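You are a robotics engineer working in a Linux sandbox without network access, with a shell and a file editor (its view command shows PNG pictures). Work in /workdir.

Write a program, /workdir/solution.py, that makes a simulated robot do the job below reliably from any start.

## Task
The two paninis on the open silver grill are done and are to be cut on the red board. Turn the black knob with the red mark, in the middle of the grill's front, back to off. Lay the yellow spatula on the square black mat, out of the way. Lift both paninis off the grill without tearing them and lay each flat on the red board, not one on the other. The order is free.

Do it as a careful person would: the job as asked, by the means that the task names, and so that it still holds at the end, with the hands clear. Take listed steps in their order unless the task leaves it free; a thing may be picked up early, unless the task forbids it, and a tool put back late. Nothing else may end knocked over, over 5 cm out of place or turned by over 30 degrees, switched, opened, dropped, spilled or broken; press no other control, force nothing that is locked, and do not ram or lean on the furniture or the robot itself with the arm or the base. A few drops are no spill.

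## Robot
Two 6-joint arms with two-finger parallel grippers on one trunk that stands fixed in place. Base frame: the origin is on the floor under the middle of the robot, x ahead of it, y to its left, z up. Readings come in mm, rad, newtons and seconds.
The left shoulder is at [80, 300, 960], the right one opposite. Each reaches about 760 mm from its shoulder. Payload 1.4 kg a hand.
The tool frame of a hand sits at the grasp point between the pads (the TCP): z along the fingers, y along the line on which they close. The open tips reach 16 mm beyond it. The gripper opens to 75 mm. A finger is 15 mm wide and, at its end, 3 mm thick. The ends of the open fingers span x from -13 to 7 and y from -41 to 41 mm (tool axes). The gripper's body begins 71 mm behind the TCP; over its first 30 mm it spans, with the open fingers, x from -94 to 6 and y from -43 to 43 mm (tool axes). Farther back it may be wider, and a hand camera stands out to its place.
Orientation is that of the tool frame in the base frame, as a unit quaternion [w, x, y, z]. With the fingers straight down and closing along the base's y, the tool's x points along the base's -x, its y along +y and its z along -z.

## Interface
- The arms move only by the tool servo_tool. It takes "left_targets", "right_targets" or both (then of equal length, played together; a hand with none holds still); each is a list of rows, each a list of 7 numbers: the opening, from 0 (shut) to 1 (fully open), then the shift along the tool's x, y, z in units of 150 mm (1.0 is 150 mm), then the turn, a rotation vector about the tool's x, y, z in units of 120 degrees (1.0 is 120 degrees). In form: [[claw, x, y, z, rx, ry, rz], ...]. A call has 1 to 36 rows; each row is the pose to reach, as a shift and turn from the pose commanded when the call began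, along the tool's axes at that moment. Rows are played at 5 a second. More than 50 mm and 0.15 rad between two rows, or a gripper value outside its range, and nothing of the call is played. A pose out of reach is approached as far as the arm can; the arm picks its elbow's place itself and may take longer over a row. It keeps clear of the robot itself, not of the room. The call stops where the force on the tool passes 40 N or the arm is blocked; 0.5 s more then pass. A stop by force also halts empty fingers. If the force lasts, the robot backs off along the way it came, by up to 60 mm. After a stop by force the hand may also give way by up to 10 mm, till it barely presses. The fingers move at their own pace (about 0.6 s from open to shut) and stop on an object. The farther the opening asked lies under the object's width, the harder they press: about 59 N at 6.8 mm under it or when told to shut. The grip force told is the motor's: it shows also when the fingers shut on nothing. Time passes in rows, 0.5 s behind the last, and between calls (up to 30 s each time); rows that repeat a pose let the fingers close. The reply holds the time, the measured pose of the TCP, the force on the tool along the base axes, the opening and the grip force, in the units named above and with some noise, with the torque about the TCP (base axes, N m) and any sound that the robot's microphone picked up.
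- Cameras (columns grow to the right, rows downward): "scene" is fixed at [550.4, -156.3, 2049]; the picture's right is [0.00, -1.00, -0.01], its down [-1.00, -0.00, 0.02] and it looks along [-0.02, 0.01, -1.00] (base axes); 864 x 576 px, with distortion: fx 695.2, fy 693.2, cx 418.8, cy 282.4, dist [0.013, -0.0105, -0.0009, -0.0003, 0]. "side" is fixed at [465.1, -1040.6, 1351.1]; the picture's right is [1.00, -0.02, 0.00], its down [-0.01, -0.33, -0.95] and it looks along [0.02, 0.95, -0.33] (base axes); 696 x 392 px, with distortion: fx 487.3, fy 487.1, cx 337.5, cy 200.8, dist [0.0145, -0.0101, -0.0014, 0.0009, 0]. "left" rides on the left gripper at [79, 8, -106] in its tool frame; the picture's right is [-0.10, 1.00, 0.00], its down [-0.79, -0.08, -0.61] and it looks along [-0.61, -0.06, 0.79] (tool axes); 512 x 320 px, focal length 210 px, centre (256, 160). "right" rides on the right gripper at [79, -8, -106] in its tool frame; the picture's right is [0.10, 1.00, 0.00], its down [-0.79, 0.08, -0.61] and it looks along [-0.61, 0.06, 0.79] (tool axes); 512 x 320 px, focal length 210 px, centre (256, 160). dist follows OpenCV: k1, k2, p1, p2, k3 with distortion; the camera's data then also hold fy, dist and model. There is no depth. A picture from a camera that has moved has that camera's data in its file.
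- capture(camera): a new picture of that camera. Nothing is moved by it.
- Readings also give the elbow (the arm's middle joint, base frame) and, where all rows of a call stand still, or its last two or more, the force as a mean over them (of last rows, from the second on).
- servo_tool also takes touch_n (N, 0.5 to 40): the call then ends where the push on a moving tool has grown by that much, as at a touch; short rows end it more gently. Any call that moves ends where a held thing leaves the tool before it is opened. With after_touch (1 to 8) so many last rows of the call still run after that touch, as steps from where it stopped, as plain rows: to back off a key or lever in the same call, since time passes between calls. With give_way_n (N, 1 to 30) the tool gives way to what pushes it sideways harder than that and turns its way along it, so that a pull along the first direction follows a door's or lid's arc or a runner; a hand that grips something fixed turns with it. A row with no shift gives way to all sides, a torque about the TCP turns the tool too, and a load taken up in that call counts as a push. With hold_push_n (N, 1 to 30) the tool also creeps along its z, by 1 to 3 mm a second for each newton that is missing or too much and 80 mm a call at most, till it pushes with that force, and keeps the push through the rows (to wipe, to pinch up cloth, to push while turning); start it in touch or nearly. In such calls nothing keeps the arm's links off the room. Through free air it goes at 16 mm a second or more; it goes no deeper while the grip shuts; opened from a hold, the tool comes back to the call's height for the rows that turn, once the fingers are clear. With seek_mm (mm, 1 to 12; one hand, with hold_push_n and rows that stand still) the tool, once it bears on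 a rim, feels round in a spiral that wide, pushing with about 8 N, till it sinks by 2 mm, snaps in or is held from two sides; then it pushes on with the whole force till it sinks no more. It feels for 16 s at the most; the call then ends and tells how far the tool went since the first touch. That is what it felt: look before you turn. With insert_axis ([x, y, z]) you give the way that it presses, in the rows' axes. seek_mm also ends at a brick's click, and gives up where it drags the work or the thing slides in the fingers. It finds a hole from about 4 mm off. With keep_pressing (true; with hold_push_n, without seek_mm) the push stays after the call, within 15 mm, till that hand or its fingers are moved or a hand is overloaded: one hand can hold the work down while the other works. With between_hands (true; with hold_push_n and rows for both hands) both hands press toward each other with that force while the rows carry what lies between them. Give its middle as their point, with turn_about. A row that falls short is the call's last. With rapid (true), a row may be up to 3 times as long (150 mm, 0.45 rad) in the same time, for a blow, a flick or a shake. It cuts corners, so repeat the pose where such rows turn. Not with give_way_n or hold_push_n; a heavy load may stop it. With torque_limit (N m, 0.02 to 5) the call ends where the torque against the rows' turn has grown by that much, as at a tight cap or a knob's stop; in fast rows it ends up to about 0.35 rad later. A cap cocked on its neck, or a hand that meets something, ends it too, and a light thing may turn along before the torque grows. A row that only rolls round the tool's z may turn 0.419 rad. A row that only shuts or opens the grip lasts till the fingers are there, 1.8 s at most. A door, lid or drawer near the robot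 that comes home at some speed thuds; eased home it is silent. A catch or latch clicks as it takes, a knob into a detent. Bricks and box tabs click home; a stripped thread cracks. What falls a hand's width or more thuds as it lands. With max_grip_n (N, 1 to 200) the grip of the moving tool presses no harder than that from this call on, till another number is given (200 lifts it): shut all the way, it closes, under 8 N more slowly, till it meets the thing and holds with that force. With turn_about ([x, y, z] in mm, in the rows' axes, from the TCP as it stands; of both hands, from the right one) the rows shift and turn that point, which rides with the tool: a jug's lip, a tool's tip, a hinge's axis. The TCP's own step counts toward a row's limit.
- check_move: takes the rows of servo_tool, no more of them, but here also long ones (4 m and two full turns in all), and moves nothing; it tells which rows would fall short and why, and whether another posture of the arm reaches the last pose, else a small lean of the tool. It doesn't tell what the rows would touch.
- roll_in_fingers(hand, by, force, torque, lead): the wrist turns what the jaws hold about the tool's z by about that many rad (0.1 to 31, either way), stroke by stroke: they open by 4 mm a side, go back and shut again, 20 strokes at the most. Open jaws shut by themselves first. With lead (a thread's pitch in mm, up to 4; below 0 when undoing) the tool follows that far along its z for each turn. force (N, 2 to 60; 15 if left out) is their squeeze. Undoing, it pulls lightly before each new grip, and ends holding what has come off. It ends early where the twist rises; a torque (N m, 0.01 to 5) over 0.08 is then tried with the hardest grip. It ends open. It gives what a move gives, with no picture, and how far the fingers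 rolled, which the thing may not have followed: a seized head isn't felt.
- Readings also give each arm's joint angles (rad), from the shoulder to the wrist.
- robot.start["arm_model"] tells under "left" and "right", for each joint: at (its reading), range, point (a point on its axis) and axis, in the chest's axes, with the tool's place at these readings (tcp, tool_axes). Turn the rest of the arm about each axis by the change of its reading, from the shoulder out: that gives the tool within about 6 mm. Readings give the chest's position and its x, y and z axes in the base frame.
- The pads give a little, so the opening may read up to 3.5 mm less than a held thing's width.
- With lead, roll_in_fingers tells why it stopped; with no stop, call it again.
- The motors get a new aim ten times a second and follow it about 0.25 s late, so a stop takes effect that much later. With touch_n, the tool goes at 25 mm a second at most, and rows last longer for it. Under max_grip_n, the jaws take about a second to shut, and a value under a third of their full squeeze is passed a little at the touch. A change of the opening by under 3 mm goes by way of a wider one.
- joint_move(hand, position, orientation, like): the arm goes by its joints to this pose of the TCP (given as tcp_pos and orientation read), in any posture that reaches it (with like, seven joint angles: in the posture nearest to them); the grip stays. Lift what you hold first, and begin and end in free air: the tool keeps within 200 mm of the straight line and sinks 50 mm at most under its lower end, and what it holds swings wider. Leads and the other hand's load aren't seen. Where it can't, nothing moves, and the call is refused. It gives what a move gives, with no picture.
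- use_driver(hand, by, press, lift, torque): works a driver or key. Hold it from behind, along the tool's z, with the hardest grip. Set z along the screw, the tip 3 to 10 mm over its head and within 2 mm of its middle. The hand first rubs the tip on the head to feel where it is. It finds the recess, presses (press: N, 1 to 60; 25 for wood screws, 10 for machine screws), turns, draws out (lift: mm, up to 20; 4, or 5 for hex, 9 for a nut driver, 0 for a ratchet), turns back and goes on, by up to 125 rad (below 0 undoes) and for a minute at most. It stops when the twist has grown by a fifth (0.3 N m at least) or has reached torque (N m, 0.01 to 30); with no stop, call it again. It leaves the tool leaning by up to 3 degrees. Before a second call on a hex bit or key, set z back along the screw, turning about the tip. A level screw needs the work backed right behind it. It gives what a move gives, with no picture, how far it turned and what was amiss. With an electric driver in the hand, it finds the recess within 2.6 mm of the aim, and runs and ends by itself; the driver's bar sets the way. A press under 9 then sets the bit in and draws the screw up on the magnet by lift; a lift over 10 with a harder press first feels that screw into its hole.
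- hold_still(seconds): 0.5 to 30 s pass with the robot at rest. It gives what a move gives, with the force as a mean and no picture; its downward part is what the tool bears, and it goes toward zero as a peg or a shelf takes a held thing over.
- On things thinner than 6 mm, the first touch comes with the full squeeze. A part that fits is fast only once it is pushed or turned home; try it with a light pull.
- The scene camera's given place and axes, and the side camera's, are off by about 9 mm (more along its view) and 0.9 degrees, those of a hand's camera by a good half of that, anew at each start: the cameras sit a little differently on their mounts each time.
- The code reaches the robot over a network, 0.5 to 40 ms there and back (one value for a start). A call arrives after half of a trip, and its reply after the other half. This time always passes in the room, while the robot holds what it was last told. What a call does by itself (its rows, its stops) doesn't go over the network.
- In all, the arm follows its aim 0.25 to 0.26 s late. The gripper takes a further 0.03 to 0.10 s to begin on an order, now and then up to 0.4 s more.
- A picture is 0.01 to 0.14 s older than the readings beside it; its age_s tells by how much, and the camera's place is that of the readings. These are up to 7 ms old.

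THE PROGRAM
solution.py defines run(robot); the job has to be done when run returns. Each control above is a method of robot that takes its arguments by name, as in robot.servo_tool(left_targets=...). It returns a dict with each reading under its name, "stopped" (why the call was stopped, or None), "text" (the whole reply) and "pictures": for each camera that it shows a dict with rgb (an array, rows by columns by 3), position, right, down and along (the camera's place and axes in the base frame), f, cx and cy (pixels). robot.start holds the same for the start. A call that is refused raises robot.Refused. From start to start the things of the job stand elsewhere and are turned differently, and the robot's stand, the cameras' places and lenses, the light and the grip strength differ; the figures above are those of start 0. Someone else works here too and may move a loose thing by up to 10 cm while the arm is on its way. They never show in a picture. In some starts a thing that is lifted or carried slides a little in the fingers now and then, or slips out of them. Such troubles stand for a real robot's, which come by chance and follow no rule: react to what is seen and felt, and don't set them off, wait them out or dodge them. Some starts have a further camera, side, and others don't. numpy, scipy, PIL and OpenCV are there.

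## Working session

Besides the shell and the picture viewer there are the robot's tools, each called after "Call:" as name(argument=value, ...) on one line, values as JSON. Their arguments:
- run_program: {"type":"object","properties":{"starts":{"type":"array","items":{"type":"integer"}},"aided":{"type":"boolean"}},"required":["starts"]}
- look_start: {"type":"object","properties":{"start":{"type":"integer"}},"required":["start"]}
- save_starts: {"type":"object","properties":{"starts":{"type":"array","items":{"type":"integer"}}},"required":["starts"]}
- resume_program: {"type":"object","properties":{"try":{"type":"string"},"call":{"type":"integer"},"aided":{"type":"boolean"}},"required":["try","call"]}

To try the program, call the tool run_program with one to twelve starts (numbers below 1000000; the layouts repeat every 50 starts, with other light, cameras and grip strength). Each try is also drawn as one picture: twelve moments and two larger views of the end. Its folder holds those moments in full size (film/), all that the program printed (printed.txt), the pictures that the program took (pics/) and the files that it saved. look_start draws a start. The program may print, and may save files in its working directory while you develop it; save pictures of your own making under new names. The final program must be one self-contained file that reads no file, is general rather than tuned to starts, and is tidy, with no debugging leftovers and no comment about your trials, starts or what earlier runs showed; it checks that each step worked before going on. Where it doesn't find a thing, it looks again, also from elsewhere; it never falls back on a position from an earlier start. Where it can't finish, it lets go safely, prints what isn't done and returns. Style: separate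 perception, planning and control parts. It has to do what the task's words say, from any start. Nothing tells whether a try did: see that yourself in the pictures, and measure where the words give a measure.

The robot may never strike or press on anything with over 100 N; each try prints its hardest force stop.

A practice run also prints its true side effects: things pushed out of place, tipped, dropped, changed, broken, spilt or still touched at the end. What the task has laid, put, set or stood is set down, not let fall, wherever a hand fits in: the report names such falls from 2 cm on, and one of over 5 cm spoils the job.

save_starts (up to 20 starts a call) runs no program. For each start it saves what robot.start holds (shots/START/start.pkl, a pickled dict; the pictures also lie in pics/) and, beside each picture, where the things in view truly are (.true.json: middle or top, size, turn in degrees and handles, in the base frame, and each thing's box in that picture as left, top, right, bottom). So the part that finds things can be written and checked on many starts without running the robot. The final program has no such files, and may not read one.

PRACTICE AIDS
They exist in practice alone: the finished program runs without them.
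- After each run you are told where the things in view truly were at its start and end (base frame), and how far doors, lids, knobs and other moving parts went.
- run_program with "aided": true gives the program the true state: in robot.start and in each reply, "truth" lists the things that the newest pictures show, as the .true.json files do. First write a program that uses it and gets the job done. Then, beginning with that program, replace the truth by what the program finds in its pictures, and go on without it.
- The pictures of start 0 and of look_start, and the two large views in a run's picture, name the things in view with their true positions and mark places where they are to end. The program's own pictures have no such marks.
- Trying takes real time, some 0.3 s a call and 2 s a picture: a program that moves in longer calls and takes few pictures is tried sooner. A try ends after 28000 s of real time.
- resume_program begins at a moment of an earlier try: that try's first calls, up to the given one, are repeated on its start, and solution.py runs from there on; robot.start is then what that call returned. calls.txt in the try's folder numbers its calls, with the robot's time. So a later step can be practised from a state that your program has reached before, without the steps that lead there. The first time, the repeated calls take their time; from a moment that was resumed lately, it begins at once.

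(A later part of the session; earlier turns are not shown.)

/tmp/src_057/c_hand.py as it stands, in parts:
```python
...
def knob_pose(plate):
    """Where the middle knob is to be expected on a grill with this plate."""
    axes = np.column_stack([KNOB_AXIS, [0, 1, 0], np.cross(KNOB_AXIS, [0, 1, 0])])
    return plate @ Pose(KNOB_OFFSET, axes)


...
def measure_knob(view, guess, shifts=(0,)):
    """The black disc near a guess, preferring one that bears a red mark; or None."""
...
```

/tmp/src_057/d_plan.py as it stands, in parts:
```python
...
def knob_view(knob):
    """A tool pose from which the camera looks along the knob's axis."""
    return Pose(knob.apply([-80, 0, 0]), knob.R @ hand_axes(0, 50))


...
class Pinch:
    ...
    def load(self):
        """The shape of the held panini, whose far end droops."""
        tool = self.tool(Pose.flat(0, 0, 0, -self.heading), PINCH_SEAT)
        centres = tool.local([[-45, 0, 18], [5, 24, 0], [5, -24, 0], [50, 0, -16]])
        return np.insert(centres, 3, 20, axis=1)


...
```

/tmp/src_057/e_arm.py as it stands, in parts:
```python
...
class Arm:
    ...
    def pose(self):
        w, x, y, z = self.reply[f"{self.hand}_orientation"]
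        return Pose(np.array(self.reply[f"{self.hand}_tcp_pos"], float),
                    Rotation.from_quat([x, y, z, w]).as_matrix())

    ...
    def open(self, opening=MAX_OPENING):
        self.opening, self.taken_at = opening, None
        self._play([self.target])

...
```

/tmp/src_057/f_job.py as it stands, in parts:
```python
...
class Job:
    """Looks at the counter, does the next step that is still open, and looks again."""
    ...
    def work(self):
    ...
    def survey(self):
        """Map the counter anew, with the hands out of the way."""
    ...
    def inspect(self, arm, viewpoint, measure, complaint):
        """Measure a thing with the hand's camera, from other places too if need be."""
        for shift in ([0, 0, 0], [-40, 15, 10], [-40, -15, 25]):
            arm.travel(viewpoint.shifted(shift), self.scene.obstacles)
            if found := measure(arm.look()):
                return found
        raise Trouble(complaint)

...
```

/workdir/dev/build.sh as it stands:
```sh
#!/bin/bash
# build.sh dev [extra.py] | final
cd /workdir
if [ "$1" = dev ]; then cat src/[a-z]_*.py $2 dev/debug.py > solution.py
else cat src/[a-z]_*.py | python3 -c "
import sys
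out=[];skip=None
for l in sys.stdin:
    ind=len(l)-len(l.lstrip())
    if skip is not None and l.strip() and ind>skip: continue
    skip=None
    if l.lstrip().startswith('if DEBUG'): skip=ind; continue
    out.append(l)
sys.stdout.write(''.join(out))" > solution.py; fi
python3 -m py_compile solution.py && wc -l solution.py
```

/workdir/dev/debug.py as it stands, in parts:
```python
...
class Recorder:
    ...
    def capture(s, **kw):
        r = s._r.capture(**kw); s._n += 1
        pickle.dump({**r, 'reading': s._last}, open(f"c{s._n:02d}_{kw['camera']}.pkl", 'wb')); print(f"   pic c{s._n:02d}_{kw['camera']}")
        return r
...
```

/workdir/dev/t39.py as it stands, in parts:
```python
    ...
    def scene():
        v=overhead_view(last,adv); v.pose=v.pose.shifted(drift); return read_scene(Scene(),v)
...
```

```bash
cd /workdir; python3 - <<'E'
from PIL import Image
p='runs/060_start2108/pics/'
names=['022_scene','025_right','034_scene','040_scene','043_left','051_right']
W=Image.new('RGB',(1536,680))
for i,n in enumerate(names):
    im=Image.open(p+n+'.png').convert('RGB')
    if 'scene' in n: im=im.crop((170,120,682,460))
    W.paste(im,((i%3)*512,(i//3)*340))
W.save('view/a.png')
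E
cat src/c_hand.py
```

```text
# ======================================================================================
# Perception: measuring with the hand cameras
# ======================================================================================

WIDE_SEARCH = (-30, -15, 0, 15, 30)     # mm; a hand sees things that far from where it expects them


def finger_rims(opening):
    return [(FINGER + [0, opening / 2, 0]) * [1, side, 1] for side in (1, -1)]


class HandCamera:
    """Takes its white from the counter and its true place from the fingers that it shows."""

    def __init__(self, picture, tool, opening):
        view = View(picture)
        grid = Grid(view, COUNTER_Z, 4.0)
        x, y = np.moveaxis(grid.points[..., :2] - tool.p[:2], -1, 0)
        ahead = (np.abs(x - 150) < 70) & (np.abs(y) < 330)
        self.white = counter_colour(grid.warp(view.rgb)[ahead])
        self.shades, self.mount_shift = [], np.zeros(3)
        self.learn_mount(picture, tool, opening)

    def view(self, picture, tool, opening):
        """The picture, with what the hand itself hides marked as out of sight."""
        self.learn_mount(picture, tool, opening)
        view = View(picture, self.mount_shift).balance(self.white)
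        body = np.array(list(itertools.product((6, -94), (-45, 45), (-54, -80))))
        hidden = np.zeros(view.visible.shape, np.uint8)
        for part in (*finger_rims(opening), body):
            pixels = view.project(tool.apply(part)).astype(np.int32)
            cv2.fillConvexPoly(hidden, cv2.convexHull(pixels), 1)
        view.visible = 1.0 - cv2.dilate(hidden, np.ones((5, 5), np.uint8)).astype(np.float32)
        return view

    def learn_mount(self, picture, tool, opening):
        """In the mean of several pictures the open fingers stay sharp and the rest fades."""
        if opening < MAX_OPENING - 2:
            return
        view = View(picture)
        self.shades.append(-np.log(view.rgb.mean(axis=2, dtype=np.float32) + 8))
        fingers = traced(*[resample(rim, 80) for rim in finger_rims(opening)])
        seen, share = search_contour(view, np.mean(self.shades, axis=0), fingers, tool,
                                     (4, 4, 4, 0.1, 0.1, 0.1), (-6, 0, 6))
        if DEBUG: self.share = share
        if share > 0.3:
            self.mount_shift = (tool.p - seen.p) @ view.pose.R


def knob_pose(plate):
    """Where the middle knob is to be expected on a grill with this plate."""
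    axes = np.column_stack([KNOB_AXIS, [0, 1, 0], np.cross(KNOB_AXIS, [0, 1, 0])])
    return plate @ Pose(KNOB_OFFSET, axes)


def panel_patch(view, image, knob, height):
    """A map as seen on a plane in front of the knob's disc, with the places left and up of it."""
    left, up = np.meshgrid(np.arange(-110, 110, 0.5), np.arange(-70, 70, 0.5))
    pixels = view.project(knob.apply(np.stack([np.full_like(up, -height), left, up], axis=-1)))
    clear = cv2.erode(sample(view.visible, pixels), np.ones((9, 9), np.uint8)) > 0.9
    return sample(image, pixels), clear, left, up


def line_direction(patch, region, left, up, angles):
    """Of these angles, clockwise from up, the one along which a patch has the straightest edges."""
    to_up, to_left = (slope[region] for slope in np.gradient(cv2.GaussianBlur(patch, (0, 0), 1.5)))
    left, up = left[region], up[region]

    def sharpness(angle):
        c, s = np.cos(np.radians(angle)), np.sin(np.radians(angle))
        lines = (10 * (left * c + up * s) + 1500).astype(int)
        sums = np.bincount(lines, to_left * c + to_up * s, 3000)
        return (gaussian_filter1d(sums, 5.0) ** 2).sum()

    return float(max(angles, key=sharpness))


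def corrected_range(view, knob):
    """Move the knob along the line of sight until the grill's front shows at its true height."""
    patch, clear, left, up = panel_patch(view, view.light, knob, 0.0)
    clear &= np.abs(left) < 90
    counts, up = clear.sum(axis=1), up[:, 0]
    slope = np.gradient(gaussian_filter1d((patch * clear).sum(axis=1) / np.maximum(counts, 1), 1.5))
    slope *= minimum_filter1d(counts, 9) > 20
    top = np.argmin(slope * (np.abs(up - 34) < 6))
    bottom = np.argmax(slope * (np.abs(up + 37) < 6))
    scale = PANEL_HEIGHT / max(up[top] - up[bottom], 1.0)
    return knob.shifted((scale - 1) * (knob.p - view.pose.p)) if abs(scale - 1) < 0.09 else knob


def measure_knob(view, guess, shifts=(0,)):
    """The black disc near a guess, preferring one that bears a red mark; or None."""
    bearings = np.linspace(0, 2 * np.pi, 48, endpoint=False)
    rim = traced(KNOB_RADIUS * np.column_stack([0 * bearings, np.sin(bearings), np.cos(bearings)]))
    shade, mark = np.log(view.light + 0.05), ramp(view.redness, 0.12, 0.25)

    def glows(pose):
        patch, _, left, up = panel_patch(view, mark, pose, KNOB_BAR_HEIGHT)
        return patch[np.hypot(left, up) < KNOB_RADIUS].sum() > 20

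    pose, share = search_contour(view, ramp(shade, -0.3, -1.9), rim, guess,
                                 (12, 12, 12, 0, 0, 0), shifts, favoured=glows)
    if DEBUG: print(f"   knob share {share:.2f} {pose.p}", end=" ")
    if share < 0.5:
        return None
    patch, clear, left, up = panel_patch(view, shade, pose, 0.0)
    casing = line_direction(patch, clear & (np.abs(up) > 29), left, up, np.arange(80, 100, 0.5))
    pose = corrected_range(view, pose @ Pose(np.zeros(3), turn([1, 0, 0], casing - 90)))
    patch, clear, left, up = panel_patch(view, shade, pose, 0.7 * KNOB_BAR_HEIGHT)
    angle = line_direction(patch, clear & (np.hypot(left, up) < 14), left, up, range(-45, 135))
    if DEBUG: print(f"{pose.p} casing {casing - 90:.1f} angle {angle:.1f} lit {glows(pose)}")
    return Knob(pose, angle, glows(pose))


def measure_spatula(view, guess, along, was_face_up):
    """Its level frame, true above all that far along it, and whether it is face up; or None."""
    fits, height = [], np.interp(along, SPATULA_PROFILE[:, 0], SPATULA_PROFILE[:, 2])
    for rolled, lie in enumerate(SPATULA_LIES):
        pose, share = search_contour(view, view.yellow, traced(lie.apply(SPATULA_OUTLINE)), guess,
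                                     (12, 12, 7, 3, 3, 4), WIDE_SEARCH)
        spot = lie.apply([along, 0, height])
        level = Pose.flat(0, 0, 0, pose.yaw)
        level = level.shifted(pose.apply(spot) - level.apply(spot * [1, 0, 1]))
        fits.append((share, level, not rolled))
    if DEBUG: print("   spatula share", '/'.join(f"{100 * f[0]:.0f}" for f in fits), max(fits, key=lambda f: f[0])[1].p - guess.p)
    share, level, face_up = max(fits, key=lambda fit: fit[0] + 0.08 * (fit[2] == was_face_up))
    return (level, face_up) if share > 0.55 and level.gap(guess)[0] < 40 else None


def measure_panini(view, guess, end):
    """Where it lies, true above all at that end; or None.

    Its picture tells the bearing well, but the range only roughly.
    """
    solid = np.vstack([guess.outline + UP * z for z in (1.0, PANINI_THICKNESS - 1.0)])
    pose, share = search_contour(view, view.bread, silhouette(solid), guess.pose,
                                 (8, 8, 6, 2, 2, 3), WIDE_SEARCH)
    shift, sight = pose.apply(end) - guess.pose.apply(end), unit(pose.apply(end) - view.pose.p)
    farther = shift @ sight
    if DEBUG: print(f"   panini share {share:.2f} {shift} farther {farther:.1f} {np.degrees(rotvec(pose.R @ guess.pose.R.T))}")
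    if share < 0.6 or abs(farther) > 35:
        return None
    return guess.pose.shifted(shift - 0.6 * farther * sight)
```

View /workdir/view/a.png

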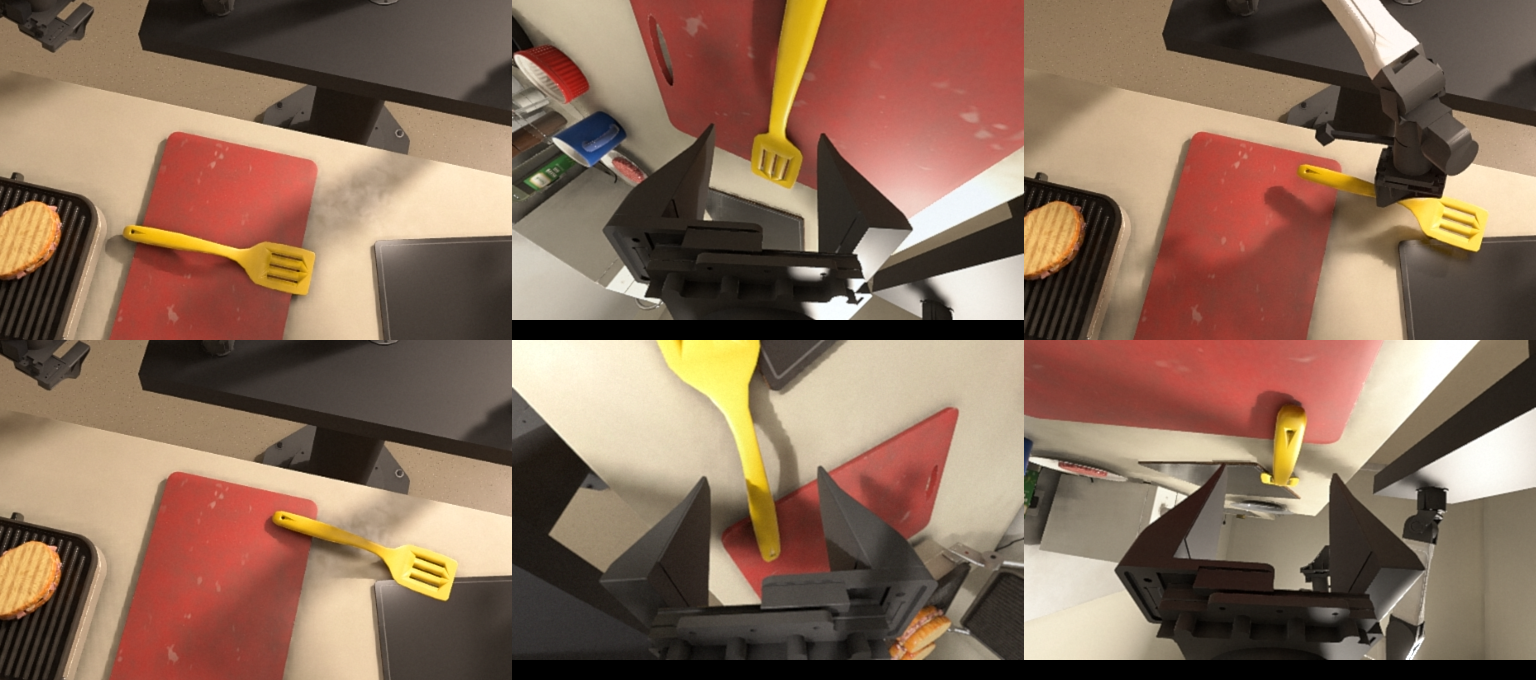

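```bash
cd /workdir; cat dev/debug.py | head -120; dev/build.sh dev; sed -n '/^SPATULA/p;/^ROLLED/,/^$/p' src/a_head.py; grep -n "def search_contour" -A32 src/a_head.py
```

```text
# ---- development only ----
import pickle, traceback
DEBUG = True
np.set_printoptions(precision=1, suppress=True, linewidth=200)
_seen = set()
def _truth(r):
    global _seen
    out = []
    for t in r.get('truth', []):
        if t['name'] == 'function dial': out.append(f"K{t['now']}")
        if t['name'] == 'panini': out.append('P' + ','.join(str(int(v)) for v in t['centre']))
        if t['name'] in ('table mat', 'plastic board') and 'centre' in t: out.append(t['name'][-3].upper() + ','.join(str(int(v)) for v in t['centre']))
        if 'spatula' in t['name']: out.append('S' + ','.join(str(int(v)) for v in t['centre']) + f"/{t.get('yaw')}/{t.get('tilt')}")
    new = [o for o in out if o not in _seen]; _seen = set(out)
    return ' '.join(new)
def _report(s, n):
    r, h = s.reply, s.hand
    import inspect
    who = [f.function for f in inspect.stack()[2:5]]
    e = s.pose.p - s.target.p
    extra = [x for x in r['text'].split('\n') if not x.startswith(('left_', 'right_', 'time', 'chest', 'stopped')) and 'joints allow' not in x]
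    print(f"{r['time']:.1f} {h[0]} {who[1] if who[0]=='follow' else who[0]} n{n} p{s.pose.p.round().astype(int)} e{e} {s.pose.gap(s.target)[1]:.1f}d F{np.round(r[h+'_force']).astype(int)} M{np.round(np.array(r[h+'_moment'])*100).astype(int)} w{s.width} g{r[h+'_grasp_force']} {_truth(r)} {r['stopped'] or ''} {' | '.join(extra)}")
Arm.report = _report
def _tell(j):
    s = j.scene; f = lambda p: p and f"{p.p.round().astype(int)}{p.yaw:.0f}"
    print("SCENE", "G", f(s.plate), "B", f(s.board), "M", f(s.mat), "S", f(s.spatula), s.spatula and s.mat and round(spatula_margin(s.spatula, s.mat)), [(f(p.pose), s.board and round(panini_margin(p, s))) for p in s.paninis])
Job.tell = _tell
class Recorder:
    def __init__(s, robot): s._r = robot; s._last = robot.start; s._n = 0
    def __getattr__(s, k): return getattr(s._r, k)
    def servo_tool(s, **kw):
        s._last = s._r.servo_tool(**kw); return s._last
    def capture(s, **kw):
        r = s._r.capture(**kw); s._n += 1
        pickle.dump({**r, 'reading': s._last}, open(f"c{s._n:02d}_{kw['camera']}.pkl", 'wb')); print(f"   pic c{s._n:02d}_{kw['camera']}")
        return r
_run = run
def run(robot):
    pickle.dump(robot.start, open('start.pkl', 'wb'))
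    try: _run(Recorder(robot))
    except Exception: print(traceback.format_exc())
    print(' ' * 3000, end='')
Arm.snap = lambda s: s.robot.capture(camera=s.hand)
def describe(t):
    if not t: return None
    h = t.hold; R = h.grip.R
    return f"{t.hand} mat={t.onto_mat} neck={h.by_neck} along {h.grip.p[0]:.0f} tilt {np.degrees(np.arcsin(R[2,0])):.0f} lean {np.degrees(np.arcsin(R[2,1])):.0f} skew {h.grasp.gap(h.grip)[1]:.0f} cost {h.awkwardness:.0f}"
1671 solution.py
SPATULA_PROFILE = np.array([
SPATULA_PARTS = (((-45, 0, 35), (220, 28)), ((105, 0, 12), (100, 74)))
ROLLED_SPATULA_PARTS = (((-85, 0, 22), (140, 26)), ((95, 0, 52), (120, 74)))
SPATULA_FEET = np.array([[85.0, 0, 0], [-135.0, 0, 0]])
SPATULA_FEET = np.array([[85.0, 0, 0], [-135.0, 0, 0]])
SPATULA_MIDDLE = np.array([0, 0, 16.5])
SPATULA_MIDDLE = np.array([0, 0, 16.5])
SPATULA_NECK = np.array([-10.0, 0, 27.0])
SPATULA_NECK = np.array([-10.0, 0, 27.0])

SPATULA_LIFT, SPATULA_HOVER, PANINI_LIFT = 45.0, 35.0, 50.0
SPATULA_GRIP, HANDLE_GRIP = 30.0, 55.0      # N, to take it and to keep its blade from sagging
SPATULA_OUTLINE = resample(np.vstack([SPATULA_PROFILE, SPATULA_PROFILE[::-1] * [1, -1, 1]]), 140)
SPATULA_LIES = [Pose(SPATULA_MIDDLE - R @ SPATULA_MIDDLE, R)
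```

Call:
resume_program(try="060_start2108", call=0, aided=true)

```text
refused: call: 1 to 156 in that try
```

Call:
run_program(starts=[2108], aided=true)

```text
start 2108: the program ran to its end; ended at 174 s after 113 calls; force stops 0; side effects: none; picture: runs/061_start2108/film.png
truly, at the start (base frame, mm): function dial middle [512.0, -518.0, 957.0], turned to 80.5 degrees (shut 0.0, open 80.0); high heat spatula middle [550.0, -181.0, 936.0], turned -90.0 degrees; table mat top [572.0, 245.0, 916.0], turned -75.0 degrees; panini middle [620.0, -457.0, 1024.0]; board top [550.0, -180.0, 921.0], turned 0.0 degrees; panini middle [616.0, -590.0, 1024.0]; table mat middle [572.0, 245.0, 913.0], turned -75.0 degrees; heat dial middle [512.0, -590.0, 956.0], turned to 216.0 degrees (shut 0.0, open 216.0); dinner plate middle [550.0, 600.0, 922.0], turned -90.0 degrees; top right drawer unit drawer middle [542.0, -590.0, 778.0], slid to 0.0 (shut 0.0, open 475.0); panini grill middle [650.0, -520.0, 974.0], turned -90.0 degrees; left cabinet drawer middle [542.0, 555.0, 778.0], slid to 0.0 (shut 0.0, open 475.0); plastic board middle [550.0, -180.0, 915.0], turned 0.0 degrees
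truly, at the end (base frame, mm): function dial middle [512.0, -518.0, 957.0], turned to 0.3 degrees (shut 0.0, open 80.0); high heat spatula middle [581.0, 236.0, 932.0], turned -113.0 degrees; table mat top [571.0, 245.0, 916.0], turned -75.0 degrees; panini middle [615.0, -166.0, 941.0]; board top [550.0, -180.0, 921.0], turned 0.0 degrees; panini middle [486.0, -206.0, 941.0]; heat dial middle [512.0, -590.0, 956.0], turned to 216.0 degrees (shut 0.0, open 216.0); dinner plate middle [550.0, 600.0, 922.0], turned -90.0 degrees; panini grill middle [650.0, -520.0, 974.0], turned -90.0 degrees; top right drawer unit drawer middle [542.0, -590.0, 778.0], slid to 0.0 (shut 0.0, open 475.0); table mat middle [571.0, 245.0, 913.0], turned -75.0 degrees
truly, parts that move: function dial turns from 0 (shut) to 80 (open) degrees: 80.5 at the start, 0.3 to 80.5 on the way, 0.3 at the end; heat dial turns from 0 (shut) to 216 (open) degrees: 216 at the start, 216 to 216 on the way, 216 at the end; top right drawer unit drawer slides from 0 (shut) to 475 (open) mm: 0 at the start, 0 to 0 on the way, 0 at the end; left cabinet drawer slides from 0 (shut) to 475 (open) mm: 0 at the start, 0 to 0 on the way, 0 at the end; second right drawer unit drawer slides from 0 (shut) to 475 (open) mm: 0 at the start, 0 to 0 on the way, 0 at the end; upper grill plate turns from 0 (shut) to 21 (open) degrees: 2.6 at the start, 2.1 to 2.6 on the way, 2.1 at the end; grill lid turns from 0 (shut) to 90 (open) degrees: 90 at the start, 90 to 90 on the way, 90 at the end; middle cabinet drawer slides from 0 (shut) to 475 (open) mm: 0 at the start, 0 to 0 on the way, 0 at the end
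```

```bash
cd /workdir; ls dev; cat dev/x_resume.py 2>/dev/null; grep -n "HOLD\|spatula share" runs/061_start2108/printed.txt; grep -n "^SPATULA_LIES" -A3 src/*.py; grep -n "def search_contour" -B2 -A30 src/*.py | cut -d- -f3-
```

```text
arm0.py
build.sh
debug.py
e1.py
e10.py
e11.py
e12.py
e13.py
e14.py
e2.py
e20.py
e3.py
e4.py
e5.py
e6.py
e7.py
e8.py
e9.py
ed.py
ends.py
ends2.py
f.sh
geo.py
hp.py
kin.py
lib.py
mk.sh
mkres.py
mont.py
p.py
r.py
s.py
t1.py
t10.py
t11.py
t12.py
t13.py
t14.py
t15.py
t16.py
t17.py
t18.py
t19.py
t2.py
t20.py
t21.py
t22.py
t23.py
t24.py
t25.py
t26.py
t27.py
t28.py
t29.py
t3.py
t30.py
t31.py
t32.py
t33.py
t34.py
t35.py
t36.py
t37.py
t38.py
t39.py
t4.py
t40.py
t41.py
t42.py
t43.py
t44.py
t45.py
t46.py
t47.py
t48.py
t49.py
t5.py
t6.py
t7.py
t8.py
t9.py
tab.py
v.py
w.py
x_drop.py
x_grip.py
x_hold.py
x_look.py
x_probe.py
x_push.py
x_resume.py
x_roll.py
z.py


# ---- development probe: go on from a moment at which both arms are parked, the knob is off ----
def run(robot):
    now = robot.start
    saved = pickle.load(open('/workdir/shots/%d/start.pkl' % RESUMED, 'rb'))
    robot.start = saved
    job = Job(robot)
    robot._last = now
    for arm in job.arms.values():
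        arm.reply = now; arm.command = arm.target = arm.home
    guess = knob_pose(job.scene.plate); arm = job.arms['right']
    knob = job.inspect(arm, knob_view(guess), lambda v: measure_knob(v, guess, (-15, 0, 15)), 'no knob')
    job.drift = (knob.pose.p - guess.p) * [1, 1, 0]; job.knob = replace(knob, angle=0, lit=False)
    job.ATTEMPTS = dict(job.ATTEMPTS, panini=0)
    job.survey(); job.work()
24:HOLD right mat=False neck=True along -12 tilt -14 lean -21 skew 0 cost 26
27:   spatula share 95/62/56/37 [-4.3  1.5 -5.7]
43:HOLD right mat=False neck=True along -12 tilt -14 lean -21 skew 0 cost 26
46:   spatula share 96/60/50/37 [-3.3  4.3 -6.5]
64:HOLD left mat=True neck=True along -8 tilt 0 lean 28 skew 0 cost 28
67:   spatula share 85/80/91/49 [  2.8 -13.8   2.8]
src/a_head.py:176:SPATULA_LIES = [Pose(SPATULA_MIDDLE - R @ SPATULA_MIDDLE, R)
src/a_head.py-177-                for R in (turn([1, 0, 0], roll) for roll in (0, 180, 127, -127))]
src/a_head.py-178-
src/a_head.py-179-


src/b_see.py:197:def search_contour(view, image, contour, guess, spread, shifts, favoured=lambda pose: False):
    """The best fit from first guesses that are shifted across the view by these lengths."""
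    fit = partial(fit_contour, view, image, contour, guess, spread)
    fits = [fit((12, 8, 5, 3), guess.shifted(view.pose.R[:, :2] @ shift))
            for shift in itertools.product(shifts, shifts)]
    best, _ = max(fits, key=lambda result: result[1] + 0.3 * favoured(result[0]))
    return fit((5, 3, 3), best)


# ======================================================================================
# Perception: mapping the counter from above
# ======================================================================================

def overhead_view(picture, advance=0.0):
    """advance: how much farther along its view the camera truly sits."""
    view = View(picture, (0.0, 0.0, advance))
    return view.balance(counter_colour(Grid(view, COUNTER_Z, 8.0).warp(view.rgb)[15:-12]))


def overhead_advance(view):
    """The camera's error along its view, from the size at which it shows the board."""
    board = find_board(view, height_spread=25.0)
    return 0.0 if board is None else float((board.p[2] - BOARD_Z) / -view.pose.R[2, 2])


def shape_peaks(view, image, outline, z, period, band):
    """The poses at which a shape lying at height z best matches a colour map, with their scores."""
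    grid = Grid(view, z + outline[:, 2].mean(), 4.0)
    half = int((np.linalg.norm(outline[:, :2], axis=1).max() + band) / grid.step) + 2
    plan = cv2.copyMakeBorder(grid.warp(image), half, half, half, half, cv2.BORDER_REPLICATE)
    brush = disc(2 * int(band / grid.step) + 1)
```

```bash
cd /workdir; sed -n 24,46p runs/061_start2108/printed.txt | cut -c1-200; python3 - <<'E'
import glob,re
rows=[]
for f in sorted(glob.glob('/workdir/runs/0[4-6]*/printed.txt')):
    tilt=None
    L=open(f).read().split('\n')
    for i,l in enumerate(L):
        for m in re.finditer(r' S-?\d+,-?\d+,(\d+)/(\S+)/(\S+)',l): tilt=(m.group(3),m.group(1))
        m=re.search(r'spatula share (\d+)/(\d+)/(\d+)/(\d+)',l)
        if m: rows.append((f.split('/')[-2],tilt,[int(x) for x in m.groups()]))
print(len(rows))
for n,t,s in sorted(rows,key=lambda r:r[2][0]-max(r[2][1:])):
    if s[0]-max(s[1:])<14: print(n,t,s,s[0]-max(s[1:]))
E
```

```text
HOLD right mat=False neck=True along -12 tilt -14 lean -21 skew 0 cost 26
35.5 r travel n20 p[ 532 -211 1012] e[-4.2 -1.8 -0.4] 0.9d F[-5 -2 -3] M[ 2  5 -5] w74.8 g0.0   
   pic c06_right
   spatula share 95/62/56/37 [-4.3  1.5 -5.7]
37.6 r move n3 p[ 536 -206  969] e[ 0.9 -1.3 -3.4] 0.3d F[-6 -2 -4] M[-2 -8 -3] w50.9 g0.1   
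38.4 r settle n1 p[ 535 -205  969] e[-0.2 -0.2 -3.1] 0.5d F[ 0 -2 -1] M[ 3 -6  3] w47.9 g0.1   
39.1 r settle n1 p[ 535 -205  972] e[ 0.3  0.4 -0.7] 0.3d F[ 2  0 -1] M[-2 -3  5] w47.9 g0.0   
40.8 r move n6 p[ 548 -199  953] e[ 1.  -2.3 12.3] 1.2d F[ 1 -1  1] M[-7  6  2] w47.9 g0.0   
41.5 r settle n1 p[ 548 -196  944] e[-0.   0.2  3.3] 0.5d F[-3 -1  1] M[ 1  0 -6] w47.9 g0.0   
   pic c07_right
43.6 r shut n2 p[ 549 -196  941] e[ 1.1  0.6 -0. ] 0.5d F[-3 -2  0] M[ 6 -8  6] w17.6 g27.8 S549,-181,936/-90.0/1  
46.1 r move n7 p[ 548 -197  989] e[ 0.3 -0.8  2.7] 0.4d F[ 0  0 -1] M[-1 -1  5] w0.0 g0.1 S547,-182,936/-77.0/1 stopped in row 7 (right hand): the held thing left the tool; the commanded pose is now t
spatula: stopped in row 7 (right hand): the held thing left the tool; the commanded pose is now the measured one
47.0 r open n1 p[ 548 -197  989] e[0. 0. 0.] 0.2d F[0 0 0] M[ 0 -1  3] w25.9 g0.1   
48.2 r move n3 p[ 534 -204 1034] e[-0.8  1.9 -6.6] 0.8d F[-1  1 -1] M[ 0 -3 -6] w25.9 g0.0   
52.7 r travel n20 p[ 274 -501 1060] e[ 3.6 -1.3 -0.4] 0.6d F[ 4 -2  3] M[-1 -5 -3] w74.8 g0.0   
53.4 r park n0 p[ 274 -502 1060] e[ 3.5 -1.5 -0.5] 0.5d F[ 3 -2  3] M[-2 -9  2] w74.8 g0.1   
   pic c08_scene
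SCENE G [ 641 -523 1004]-1 B [ 553 -185  921]-1 M [584 240 916]-76 S [ 549 -187  921]102 -410 [('[ 617 -462 1004]-36', -197), ('[ 611 -596 1004]-57', -345)]
HOLD right mat=False neck=True along -12 tilt -14 lean -21 skew 0 cost 26
60.3 r travel n22 p[ 537 -218 1014] e[-1.8 -5.1  1.3] 0.8d F[-8 -2 -3] M[ 0  2 -4] w74.8 g0.1 A550,-180,915  
   pic c09_right
   spatula share 96/60/50/37 [-3.3  4.3 -6.5]
130
046_start463 ('175', '929') [38, 100, 44, 50] -62
046_start463 ('175', '929') [23, 84, 44, 51] -61
057_start238 ('175', '940') [31, 92, 66, 62] -61
043_start432 ('175', '935') [42, 99, 53, 45] -57
042_start432 ('175', '935') [48, 95, 57, 54] -47
044_start454 ('129', '927') [39, 44, 86, 61] -47
046_start463 ('175', '929') [28, 75, 60, 41] -47
057_start238 ('175', '940') [52, 99, 54, 53] -47
049_start461 ('172', '926') [50, 95, 44, 64] -45
045_start460 ('178', '927') [56, 100, 48, 39] -44
045_start460 ('178', '927') [57, 100, 47, 42] -43
042_start432 ('119', '932') [32, 73, 28, 60] -41
044_start454 ('134', '933') [57, 75, 97, 48] -40
044_start454 ('131', '933') [59, 67, 96, 50] -37
044_start459 ('129', '938') [37, 57, 48, 74] -37
044_start459 ('129', '938') [50, 87, 69, 84] -37
045_start468 ('128', '938') [43, 47, 38, 79] -36
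051_start432 ('175', '935') [55, 91, 51, 44] -36
043_start432 ('175', '935') [61, 96, 46, 53] -35
047_start466 ('176', '925') [43, 77, 42, 57] -34
050_start451 ('175', '935') [50, 82, 51, 51] -32
050_start451 ('129', '927') [28, 41, 44, 59] -31
045_start466 ('176', '925') [59, 89, 43, 49] -30
049_start461 ('175', '935') [61, 89, 49, 49] -28
045_start468 ('128', '938') [39, 51, 44, 66] -27
048_start468 ('128', '938') [36, 47, 38, 63] -27
048_start468 ('128', '938') [55, 82, 38, 39] -27
050_start451 ('146', '929') [36, 39, 49, 61] -25
045_start463 ('175', '929') [74, 97, 41, 67] -23
045_start466 ('176', '925') [62, 84, 54, 74] -22
049_start461 ('175', '940') [68, 90, 9, 69] -22
042_start432 ('175', '935') [74, 95, 70, 46] -21
046_start463 ('175', '929') [78, 99, 41, 63] -21
047_start466 ('176', '925') [62, 81, 60, 76] -19
050_start451 ('146', '929') [35, 54, 46, 24] -19
051_start432 ('175', '935') [74, 92, 66, 44] -18
043_start432 ('175', '935') [76, 93, 68, 48] -17
050_start451 ('146', '929') [36, 53, 43, 21] -17
049_start461 ('175', '940') [68, 75, 58, 82] -14
046_start463 ('175', '929') [64, 76, 43, 66] -12
042_start432 ('175', '935') [84, 95, 72, 43] -11
044_start459 ('129', '933') [87, 95, 32, 88] -8
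045_start461 ('175', '940') [72, 80, 40, 70] -8
044_start454 ('129', '927') [72, 77, 79, 39] -7
061_start2108 ('1', '934') [85, 80, 91, 49] -6
042_start432 ('175', '935') [96, 100, 100, 36] -4
044_start455 ('1', '934') [69, 65, 63, 73] -4
045_start463 ('175', '929') [64, 65, 47, 59] -1
048_start468 ('128', '938') [32, 32, 27, 27] 0
044_start450 ('1', '934') [88, 87, 86, 34] 1
048_start468 ('130', '931') [89, 88, 78, 85] 1
058_start564 ('2', '931') [86, 84, 38, 51] 2
058_start563 ('1', '934') [91, 88, 70, 30] 3
045_start461 ('102', '941') [77, 54, 40, 70] 7
057_start515 ('7', '933') [98, 91, 38, 58] 7
044_start452 ('1', '936') [99, 67, 91, 34] 8
044_start455 ('1', '936') [90, 55, 80, 38] 10
045_start463 ('1', '936') [100, 73, 90, 47] 10
058_start561 ('1', '934') [83, 73, 64, 37] 10
045_start468 ('1', '936') [99, 77, 88, 42] 11
058_start567 ('1', '934') [88, 77, 69, 19] 11
045_start460 ('1', '936') [100, 79, 87, 47] 13
045_start462 ('1', '936') [100, 74, 87, 45] 13
058_start551 ('1', '934') [90, 77, 61, 52] 13
058_start560 ('1', '936') [98, 69, 85, 47] 13
058_start563 ('1', '936') [100, 70, 87, 45] 13
```

```bash
cd /workdir; cat > dev/x_res2.py <<'E'


# ---- development probe: go on from a moment at which both arms are parked, the knob is off ----
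def run(robot):
    now = robot.start
    saved = pickle.load(open('/workdir/runs/061_start2108/start.pkl', 'rb'))
    robot.start = saved
    job = Job(robot)
    robot._last = now
    for arm in job.arms.values():
        arm.reply = now; arm.command = arm.target = arm.home
    guess = knob_pose(job.scene.plate); arm = job.arms['right']
    knob = job.inspect(arm, knob_view(guess), lambda v: measure_knob(v, guess, (-15, 0, 15)), 'no knob')
    job.drift = (knob.pose.p - guess.p) * [1, 1, 0]; job.knob = replace(knob, angle=0, lit=False)
    job.ATTEMPTS = dict(job.ATTEMPTS, panini=0, spatula=3)
    job.face_up = False
    job.survey(); job.work()
E
dev/build.sh dev dev/x_res2.py
```

```text
1688 solution.py
```

Call:
resume_program(try="060_start2108", call=38, aided=true)

```text
start 2108: the program ran to its end; ended at 104 s after 20 calls; force stops 0; side effects: none; picture: runs/062_start2108/film.png
truly, at the start (base frame, mm): function dial middle [512.0, -518.0, 957.0], turned to 80.5 degrees (shut 0.0, open 80.0); high heat spatula middle [550.0, -181.0, 936.0], turned -90.0 degrees; table mat top [572.0, 245.0, 916.0], turned -75.0 degrees; panini middle [620.0, -457.0, 1024.0]; board top [550.0, -180.0, 921.0], turned 0.0 degrees; panini middle [616.0, -590.0, 1024.0]; table mat middle [572.0, 245.0, 913.0], turned -75.0 degrees; heat dial middle [512.0, -590.0, 956.0], turned to 216.0 degrees (shut 0.0, open 216.0); dinner plate middle [550.0, 600.0, 922.0], turned -90.0 degrees; top right drawer unit drawer middle [542.0, -590.0, 778.0], slid to 0.0 (shut 0.0, open 475.0); panini grill middle [650.0, -520.0, 974.0], turned -90.0 degrees; left cabinet drawer middle [542.0, 555.0, 778.0], slid to 0.0 (shut 0.0, open 475.0); plastic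 board middle [550.0, -180.0, 915.0], turned 0.0 degrees
truly, at the end (base frame, mm): function dial middle [512.0, -518.0, 957.0], turned to 0.2 degrees (shut 0.0, open 80.0); high heat spatula middle [594.0, 240.0, 932.0], turned -24.0 degrees; table mat top [573.0, 246.0, 916.0], turned -75.0 degrees; panini middle [620.0, -457.0, 1024.0]; board top [550.0, -180.0, 921.0], turned 0.0 degrees; panini middle [616.0, -590.0, 1024.0]; heat dial middle [512.0, -590.0, 956.0], turned to 216.0 degrees (shut 0.0, open 216.0); dinner plate middle [550.0, 600.0, 922.0], turned -90.0 degrees; panini grill middle [650.0, -520.0, 974.0], turned -90.0 degrees; top right drawer unit drawer middle [542.0, -590.0, 778.0], slid to 0.0 (shut 0.0, open 475.0); table mat middle [573.0, 246.0, 913.0], turned -75.0 degrees
truly, parts that move: function dial turns from 0 (shut) to 80 (open) degrees: 80.5 at the start, 0.1 to 80.5 on the way, 0.2 at the end; heat dial turns from 0 (shut) to 216 (open) degrees: 216 at the start, 216 to 216 on the way, 216 at the end; top right drawer unit drawer slides from 0 (shut) to 475 (open) mm: 0 at the start, 0 to 0 on the way, 0 at the end; left cabinet drawer slides from 0 (shut) to 475 (open) mm: 0 at the start, 0 to 0 on the way, 0 at the end; second right drawer unit drawer slides from 0 (shut) to 475 (open) mm: 0 at the start, 0 to 0 on the way, 0 at the end; upper grill plate turns from 0 (shut) to 21 (open) degrees: 2.6 at the start, 2.1 to 2.6 on the way, 2.1 at the end; grill lid turns from 0 (shut) to 90 (open) degrees: 90 at the start, 90 to 90 on the way, 90 at the end; middle cabinet drawer slides from 0 (shut) to 475 (open) mm: 0 at the start, 0 to 0 on the way, 0 at the end
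```

```bash
cd /workdir; cut -c1-190 runs/062_start2108/printed.txt | sed -n 4,30p; cat src/b_see.py | sed -n '/^class Scene/,$p'
```

```text
75.1 r travel n6 p[ 271 -500 1058] e[ 0.6  0.1 -2.5] 0.8d F[ 1  0 -2] M[-3 -7  1] w75.0 g0.1   
   pic c02_scene
SCENE G [ 642 -522 1004]-1 B [ 554 -184  921]-1 M [585 240 916]-76 S [433  29 916]80 -197 [('[ 617 -461 1004]-36', -198), ('[ 612 -595 1004]-57', -345)]
HOLD left mat=True neck=False along 20 tilt -30 lean 0 skew 15 cost 34
81.6 l travel n19 p[434  72 998] e[-0.6  1.   2.2] 0.4d F[0 1 0] M[ 0  5 -2] w75.0 g0.1 A550,-180,915  
   pic c03_left
   spatula share 93/63/48/42 [-5.1 -6.5  5.4]
83.1 l move n2 p[429  59 962] e[ 0.8 -0.3 -5.7] 0.9d F[ 9 -5  2] M[-2  9  2] w66.0 g0.1   
83.8 l settle n1 p[428  59 970] e[ 0.6 -0.2  2.5] 0.2d F[ 6 -3  3] M[-3  4 -3] w66.0 g0.1   
85.8 l move n7 p[431  39 945] e[ 0.2 -0.2 13.3] 1.7d F[2 0 3] M[-1  2 -9] w66.0 g0.1   
   pic c04_left
88.7 l shut n2 p[431  39 944] e[ 0.2 -0.5 11.5] 1.6d F[ 4 -1  4] M[ 6 12  4] w17.7 g26.1 S436,34,933/-81.0/6  
89.6 l shut n2 p[431  39 944] e[ 0.2 -0.5 11.4] 1.6d F[ 4 -2  4] M[ 5 17  1] w17.4 g57.0   
91.5 l move n7 p[430  40 978] e[-0.7  1.1  1.4] 0.2d F[-5  3 -3] M[-5 -1 -4] w17.4 g56.6 S435,35,968/-81.0/5  
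95.9 l travel n19 p[575 242 981] e[-2.5 -1.1  1.8] 0.7d F[-13   0  -6] M[ -3  -7 -10] w17.4 g57.1 S588,237,970/-24.0/7  
   pic c05_scene
   hover [ 0.  -0.1  0. ] [1.5 0.1 0. ]
98.2 l move n7 p[579 241 947] e[ 1.5 -2.   9.7] 1.0d F[ 8 -1  5] M[ 10  56 -10] w17.4 g57.5 S592,237,936/-24.0/7  
99.3 l open n1 p[578 240 942] e[ 0.1 -2.6  5. ] 0.7d F[1 0 2] M[11  0 -1] w66.1 g0.1 S594,240,932/-24.0/0 M573,246,913  
100.4 l move n3 p[577 242 993] e[-0.7 -1.1  3.8] 0.7d F[ 0 -1  0] M[ -4 -10   2] w66.3 g0.0   
103.8 l travel n14 p[ 271  499 1060] e[ 0.8 -1.  -0.1] 0.4d F[5 3 4] M[-3  1  5] w75.0 g0.1   
   pic c06_scene
SCENE G [ 642 -523 1004]-1 B [ 554 -185  921]-1 M [586 241 916]-76 S [610 233 916]155 1 [('[ 617 -461 1004]-36', -198), ('[ 612 -595 1004]-57', -345)]
                                                                                                                                                                                              
```

```bash
cd /workdir; cat > solution.py <<'E'
import numpy as np, pickle
from scipy.spatial.transform import Rotation
def run(robot):
    s = robot.start
    w,x,y,z = s['right_orientation']
    print(s['right_tcp_pos'], Rotation.from_quat([x,y,z,w]).as_matrix().round(2).tolist(), s['right_force'], s['right_moment'], s['right_gripper_width'], s.get('stopped'))
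    print([l for l in s['text'].split('\n') if not l.startswith(('left_','right_','chest'))])
    robot.capture(camera='right'); robot.capture(camera='side')
E
```

```text
(no output)
```

Call:
resume_program(try="060_start2108", call=42, aided=true)

```text
start 2108: the program ran to its end; ended at 78 s after 2 calls; force stops 0; side effects: board is still touched; picture: runs/063_start2108/film.png
truly, at the start (base frame, mm): function dial middle [512.0, -518.0, 957.0], turned to 80.5 degrees (shut 0.0, open 80.0); high heat spatula middle [550.0, -181.0, 936.0], turned -90.0 degrees; table mat top [572.0, 245.0, 916.0], turned -75.0 degrees; panini middle [620.0, -457.0, 1024.0]; board top [550.0, -180.0, 921.0], turned 0.0 degrees; panini middle [616.0, -590.0, 1024.0]; table mat middle [572.0, 245.0, 913.0], turned -75.0 degrees; heat dial middle [512.0, -590.0, 956.0], turned to 216.0 degrees (shut 0.0, open 216.0); dinner plate middle [550.0, 600.0, 922.0], turned -90.0 degrees; top right drawer unit drawer middle [542.0, -590.0, 778.0], slid to 0.0 (shut 0.0, open 475.0); panini grill middle [650.0, -520.0, 974.0], turned -90.0 degrees; left cabinet drawer middle [542.0, 555.0, 778.0], slid to 0.0 (shut 0.0, open 475.0); plastic board middle [550.0, -180.0, 915.0], turned 0.0 degrees
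truly, at the end (base frame, mm): function dial middle [512.0, -518.0, 957.0], turned to 0.2 degrees (shut 0.0, open 80.0); high heat spatula middle [425.0, 33.0, 934.0], turned -97.0 degrees; table mat top [572.0, 245.0, 916.0], turned -75.0 degrees; panini middle [620.0, -457.0, 1024.0]; board top [550.0, -180.0, 921.0], turned 0.0 degrees; panini middle [616.0, -590.0, 1024.0]; plastic board middle [550.0, -180.0, 915.0], turned 0.0 degrees; middle cabinet drawer middle [542.0, -15.0, 778.0], slid to 0.0 (shut 0.0, open 475.0); dinner plate middle [550.0, 600.0, 922.0], turned -90.0 degrees; left cabinet drawer middle [542.0, 555.0, 778.0], slid to 0.0 (shut 0.0, open 475.0); table mat middle [572.0, 245.0, 913.0], turned -75.0 degrees
truly, parts that move: function dial turns from 0 (shut) to 80 (open) degrees: 80.5 at the start, 0.2 to 80.5 on the way, 0.2 at the end; heat dial turns from 0 (shut) to 216 (open) degrees: 216 at the start, 216 to 216 on the way, 216 at the end; top right drawer unit drawer slides from 0 (shut) to 475 (open) mm: 0 at the start, 0 to 0 on the way, 0 at the end; left cabinet drawer slides from 0 (shut) to 475 (open) mm: 0 at the start, 0 to 0 on the way, 0 at the end; middle cabinet drawer slides from 0 (shut) to 475 (open) mm: 0 at the start, 0 to 0 on the way, 0 at the end
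[400.8, -115.5, 938.9] [[-0.12, -0.99, 0.12], [-0.69, 0.17, 0.7], [-0.71, -0.0, -0.7]] [1.9, -1.1, 4.2] [-0.03, 0.12, 0.09] 66.0 None
['time: 78.0', "right joints allow a turn about the tool's z of: [3.142, -1.047]"]
```

Call:
resume_program(try="060_start2108", call=43, aided=true)

```text
start 2108: the program ran to its end; ended at 80 s after 2 calls; force stops 0; side effects: board is still touched; picture: runs/064_start2108/film.png
truly, at the start (base frame, mm): function dial middle [512.0, -518.0, 957.0], turned to 80.5 degrees (shut 0.0, open 80.0); high heat spatula middle [550.0, -181.0, 936.0], turned -90.0 degrees; table mat top [572.0, 245.0, 916.0], turned -75.0 degrees; panini middle [620.0, -457.0, 1024.0]; board top [550.0, -180.0, 921.0], turned 0.0 degrees; panini middle [616.0, -590.0, 1024.0]; table mat middle [572.0, 245.0, 913.0], turned -75.0 degrees; heat dial middle [512.0, -590.0, 956.0], turned to 216.0 degrees (shut 0.0, open 216.0); dinner plate middle [550.0, 600.0, 922.0], turned -90.0 degrees; top right drawer unit drawer middle [542.0, -590.0, 778.0], slid to 0.0 (shut 0.0, open 475.0); panini grill middle [650.0, -520.0, 974.0], turned -90.0 degrees; left cabinet drawer middle [542.0, 555.0, 778.0], slid to 0.0 (shut 0.0, open 475.0); plastic board middle [550.0, -180.0, 915.0], turned 0.0 degrees
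truly, at the end (base frame, mm): function dial middle [512.0, -518.0, 957.0], turned to 0.2 degrees (shut 0.0, open 80.0); high heat spatula middle [427.0, 41.0, 934.0], turned -97.0 degrees; table mat top [572.0, 245.0, 916.0], turned -75.0 degrees; panini middle [620.0, -457.0, 1024.0]; board top [551.0, -174.0, 921.0], turned -1.0 degrees; panini middle [616.0, -590.0, 1024.0]; plastic board middle [551.0, -174.0, 915.0], turned -1.0 degrees; middle cabinet drawer middle [542.0, -15.0, 778.0], slid to 0.0 (shut 0.0, open 475.0); dinner plate middle [550.0, 600.0, 922.0], turned -90.0 degrees; table mat middle [572.0, 245.0, 913.0], turned -75.0 degrees; left cabinet drawer middle [542.0, 555.0, 778.0], slid to 0.0 (shut 0.0, open 475.0)
truly, parts that move: function dial turns from 0 (shut) to 80 (open) degrees: 80.5 at the start, 0.2 to 80.5 on the way, 0.2 at the end; heat dial turns from 0 (shut) to 216 (open) degrees: 216 at the start, 216 to 216 on the way, 216 at the end; top right drawer unit drawer slides from 0 (shut) to 475 (open) mm: 0 at the start, 0 to 0 on the way, 0 at the end; left cabinet drawer slides from 0 (shut) to 475 (open) mm: 0 at the start, 0 to 0 on the way, 0 at the end; middle cabinet drawer slides from 0 (shut) to 475 (open) mm: 0 at the start, 0 to 0 on the way, 0 at the end
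[421.1, -71.8, 938.7] [[-0.04, -0.98, 0.17], [-0.64, 0.16, 0.76], [-0.77, -0.08, -0.63]] [-1.1, -1.0, 10.2] [0.01, 0.25, 0.01] 65.8 None
['time: 79.9', "right joints allow a turn about the tool's z of: [2.967, -1.222]"]
```

```bash
cd /workdir; cp /tmp/final_058.py solution.py; python3 - <<'E'
import glob,re,numpy as np
rows=[]
for f in sorted(glob.glob('/workdir/runs/0[4-6]*/printed.txt')):
    tilt=None
    L=open(f).read().split('\n')
    for i,l in enumerate(L):
        for m in re.finditer(r' S-?\d+,-?\d+,(\d+)/(\S+)/(\S+)',l): tilt=(m.group(3),m.group(1))
        if l.startswith('HOLD'): hold=l
        m=re.search(r'spatula share (\d+)/(\d+)/(\d+)/(\d+) \[(.*)\]',l)
        if m:
            nxt=[x for x in L[i+1:i+12] if x.startswith('spatula:')]
            rows.append((f.split('/')[-2],tilt,[int(x) for x in m.groups()[:4]],np.array(m.group(5).split(),float),hold[5:],nxt[:1]))
up=np.array([r[3] for r in rows if r[1] is None or float(r[1][0])<20]); print(len(up),np.percentile(up[:,2],[0,2,10,50,90,98,100]))
ro=np.array([r[3] for r in rows if r[1] and float(r[1][0])>=20]); print(len(ro),np.percentile(ro[:,2],[0,2,10,50,90,98,100]))
for r in rows:
    if abs(r[3][2])>11: print(*r)
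E
sed -n '/^class Scene/,$p' src/b_see.py | head -5; grep -n "class Scene" -A62 src/*.py | cut -d- -f3- ; grep -n "^def fit_contour" -A45 src/b_see.py | cut -d- -f2-
```

```text
src/a_head.py:207:class Scene:
    """Where the things lie; None for those that have not been found."""
    plate: Pose = None
    board: Pose = None
    mat: Pose = None
    spatula: Pose = None
    paninis: tuple = ()

    @property
    def complete(self):
        return all((self.plate, self.board, self.mat, self.spatula)) and len(self.paninis) == 2

    @property
    def surfaces(self):
        known = ((self.plate, PLATE_SIZE), (self.board, BOARD_SIZE), (self.mat, MAT_SIZE))
        return [COUNTER] + [Block(pose, size) for pose, size in known if pose]

    @property
    def obstacles(self):
        blocks = self.surfaces + [panini.block for panini in self.paninis]
        for pose, parts in ((self.plate, GRILL_PARTS), (self.spatula, SPATULA_PARTS)):
            if pose:
                blocks += [Block(pose @ Pose.flat(*top, 0), size) for top, size in parts]
        return blocks

    def support(self, points):
        """The height of the surface under each point."""
        return np.max([np.where(block.distance(points) < 0, block.top.p[2], COUNTER_Z)
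                       for block in self.surfaces], axis=0)

    def rested(self, spatula):
        """A spatula's pose at the height at which its blade and its handle bear it."""
        soles = [self.support(spatula.apply(SPATULA_FEET + [along, 0, 0])) for along in (-20, 20)]
        return spatula.at_height(np.max(soles, axis=0).mean())

    def without(self, panini):
        return replace(self, paninis=tuple(other for other in self.paninis if other is not panini))
165:def fit_contour(view, image, contour, pose, spread, reaches, start=None):
    """Move a pose until the thing's contour lies on the edges of a colour map.

    spread holds the expected errors of the pose: shifts in mm, then turns in degrees,
    along the base axes.  reaches tells how many pixels far each round seeks the edges.
    Returns the pose and the share of the visible contour that fits.
    """
    spread = np.array(spread, float) * np.r_[1, 1, 1, np.radians([1, 1, 1])]

    def moved(x):
        return Pose(pose.p + (x * spread)[:3], rot((x * spread)[3:]) @ pose.R)

    start = start or pose
    x = np.r_[start.p - pose.p, rotvec(start.R @ pose.R.T)] / np.where(spread > 0, spread, np.inf)
    for reach in reaches:
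        points, normals = contour(view, moved(x))
        pixels = view.project(moved(x).apply(points))
        offsets, strength, seen = find_edges(view, image, pixels, normals, reach)
        nudged = np.array([view.project(moved(x + e).apply(points)) for e in 0.01 * np.eye(6)])
        slopes = ((nudged - pixels) * normals).sum(axis=2).T / 0.01
        trust = ramp(strength, 0.1, 0.5) * 41 / len(points)
        step = np.zeros(6)
        for width in (reach, reach / 2, max(reach / 4, 1.0)):
            misses = offsets - slopes @ step
            weights = trust / (1 + (misses / width) ** 2) ** 2
            step = np.linalg.solve(slopes.T @ (weights[:, None] * slopes) + np.eye(6),
                                   slopes.T @ (weights * offsets) - x)
        x = x + step
    fits = (strength > 0.2) & (np.abs(misses) < 2.0)
    return moved(x), fits.sum() / max(seen.sum(), 0.4 * len(seen))


def search_contour(view, image, contour, guess, spread, shifts, favoured=lambda pose: False):
    """The best fit from first guesses that are shifted across the view by these lengths."""
    fit = partial(fit_contour, view, image, contour, guess, spread)
    fits = [fit((12, 8, 5, 3), guess.shifted(view.pose.R[:, :2] @ shift))
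            for shift in itertools.product(shifts, shifts)]
    best, _ = max(fits, key=lambda result: result[1] + 0.3 * favoured(result[0]))
    return fit((5, 3, 3), best)


# ======================================================================================
# Perception: mapping the counter from above
# ======================================================================================

def overhead_view(picture, advance=0.0):Traceback (most recent call last):
  File "<stdin>", line 12, in <module>
NameError: name 'hold' is not defined
```

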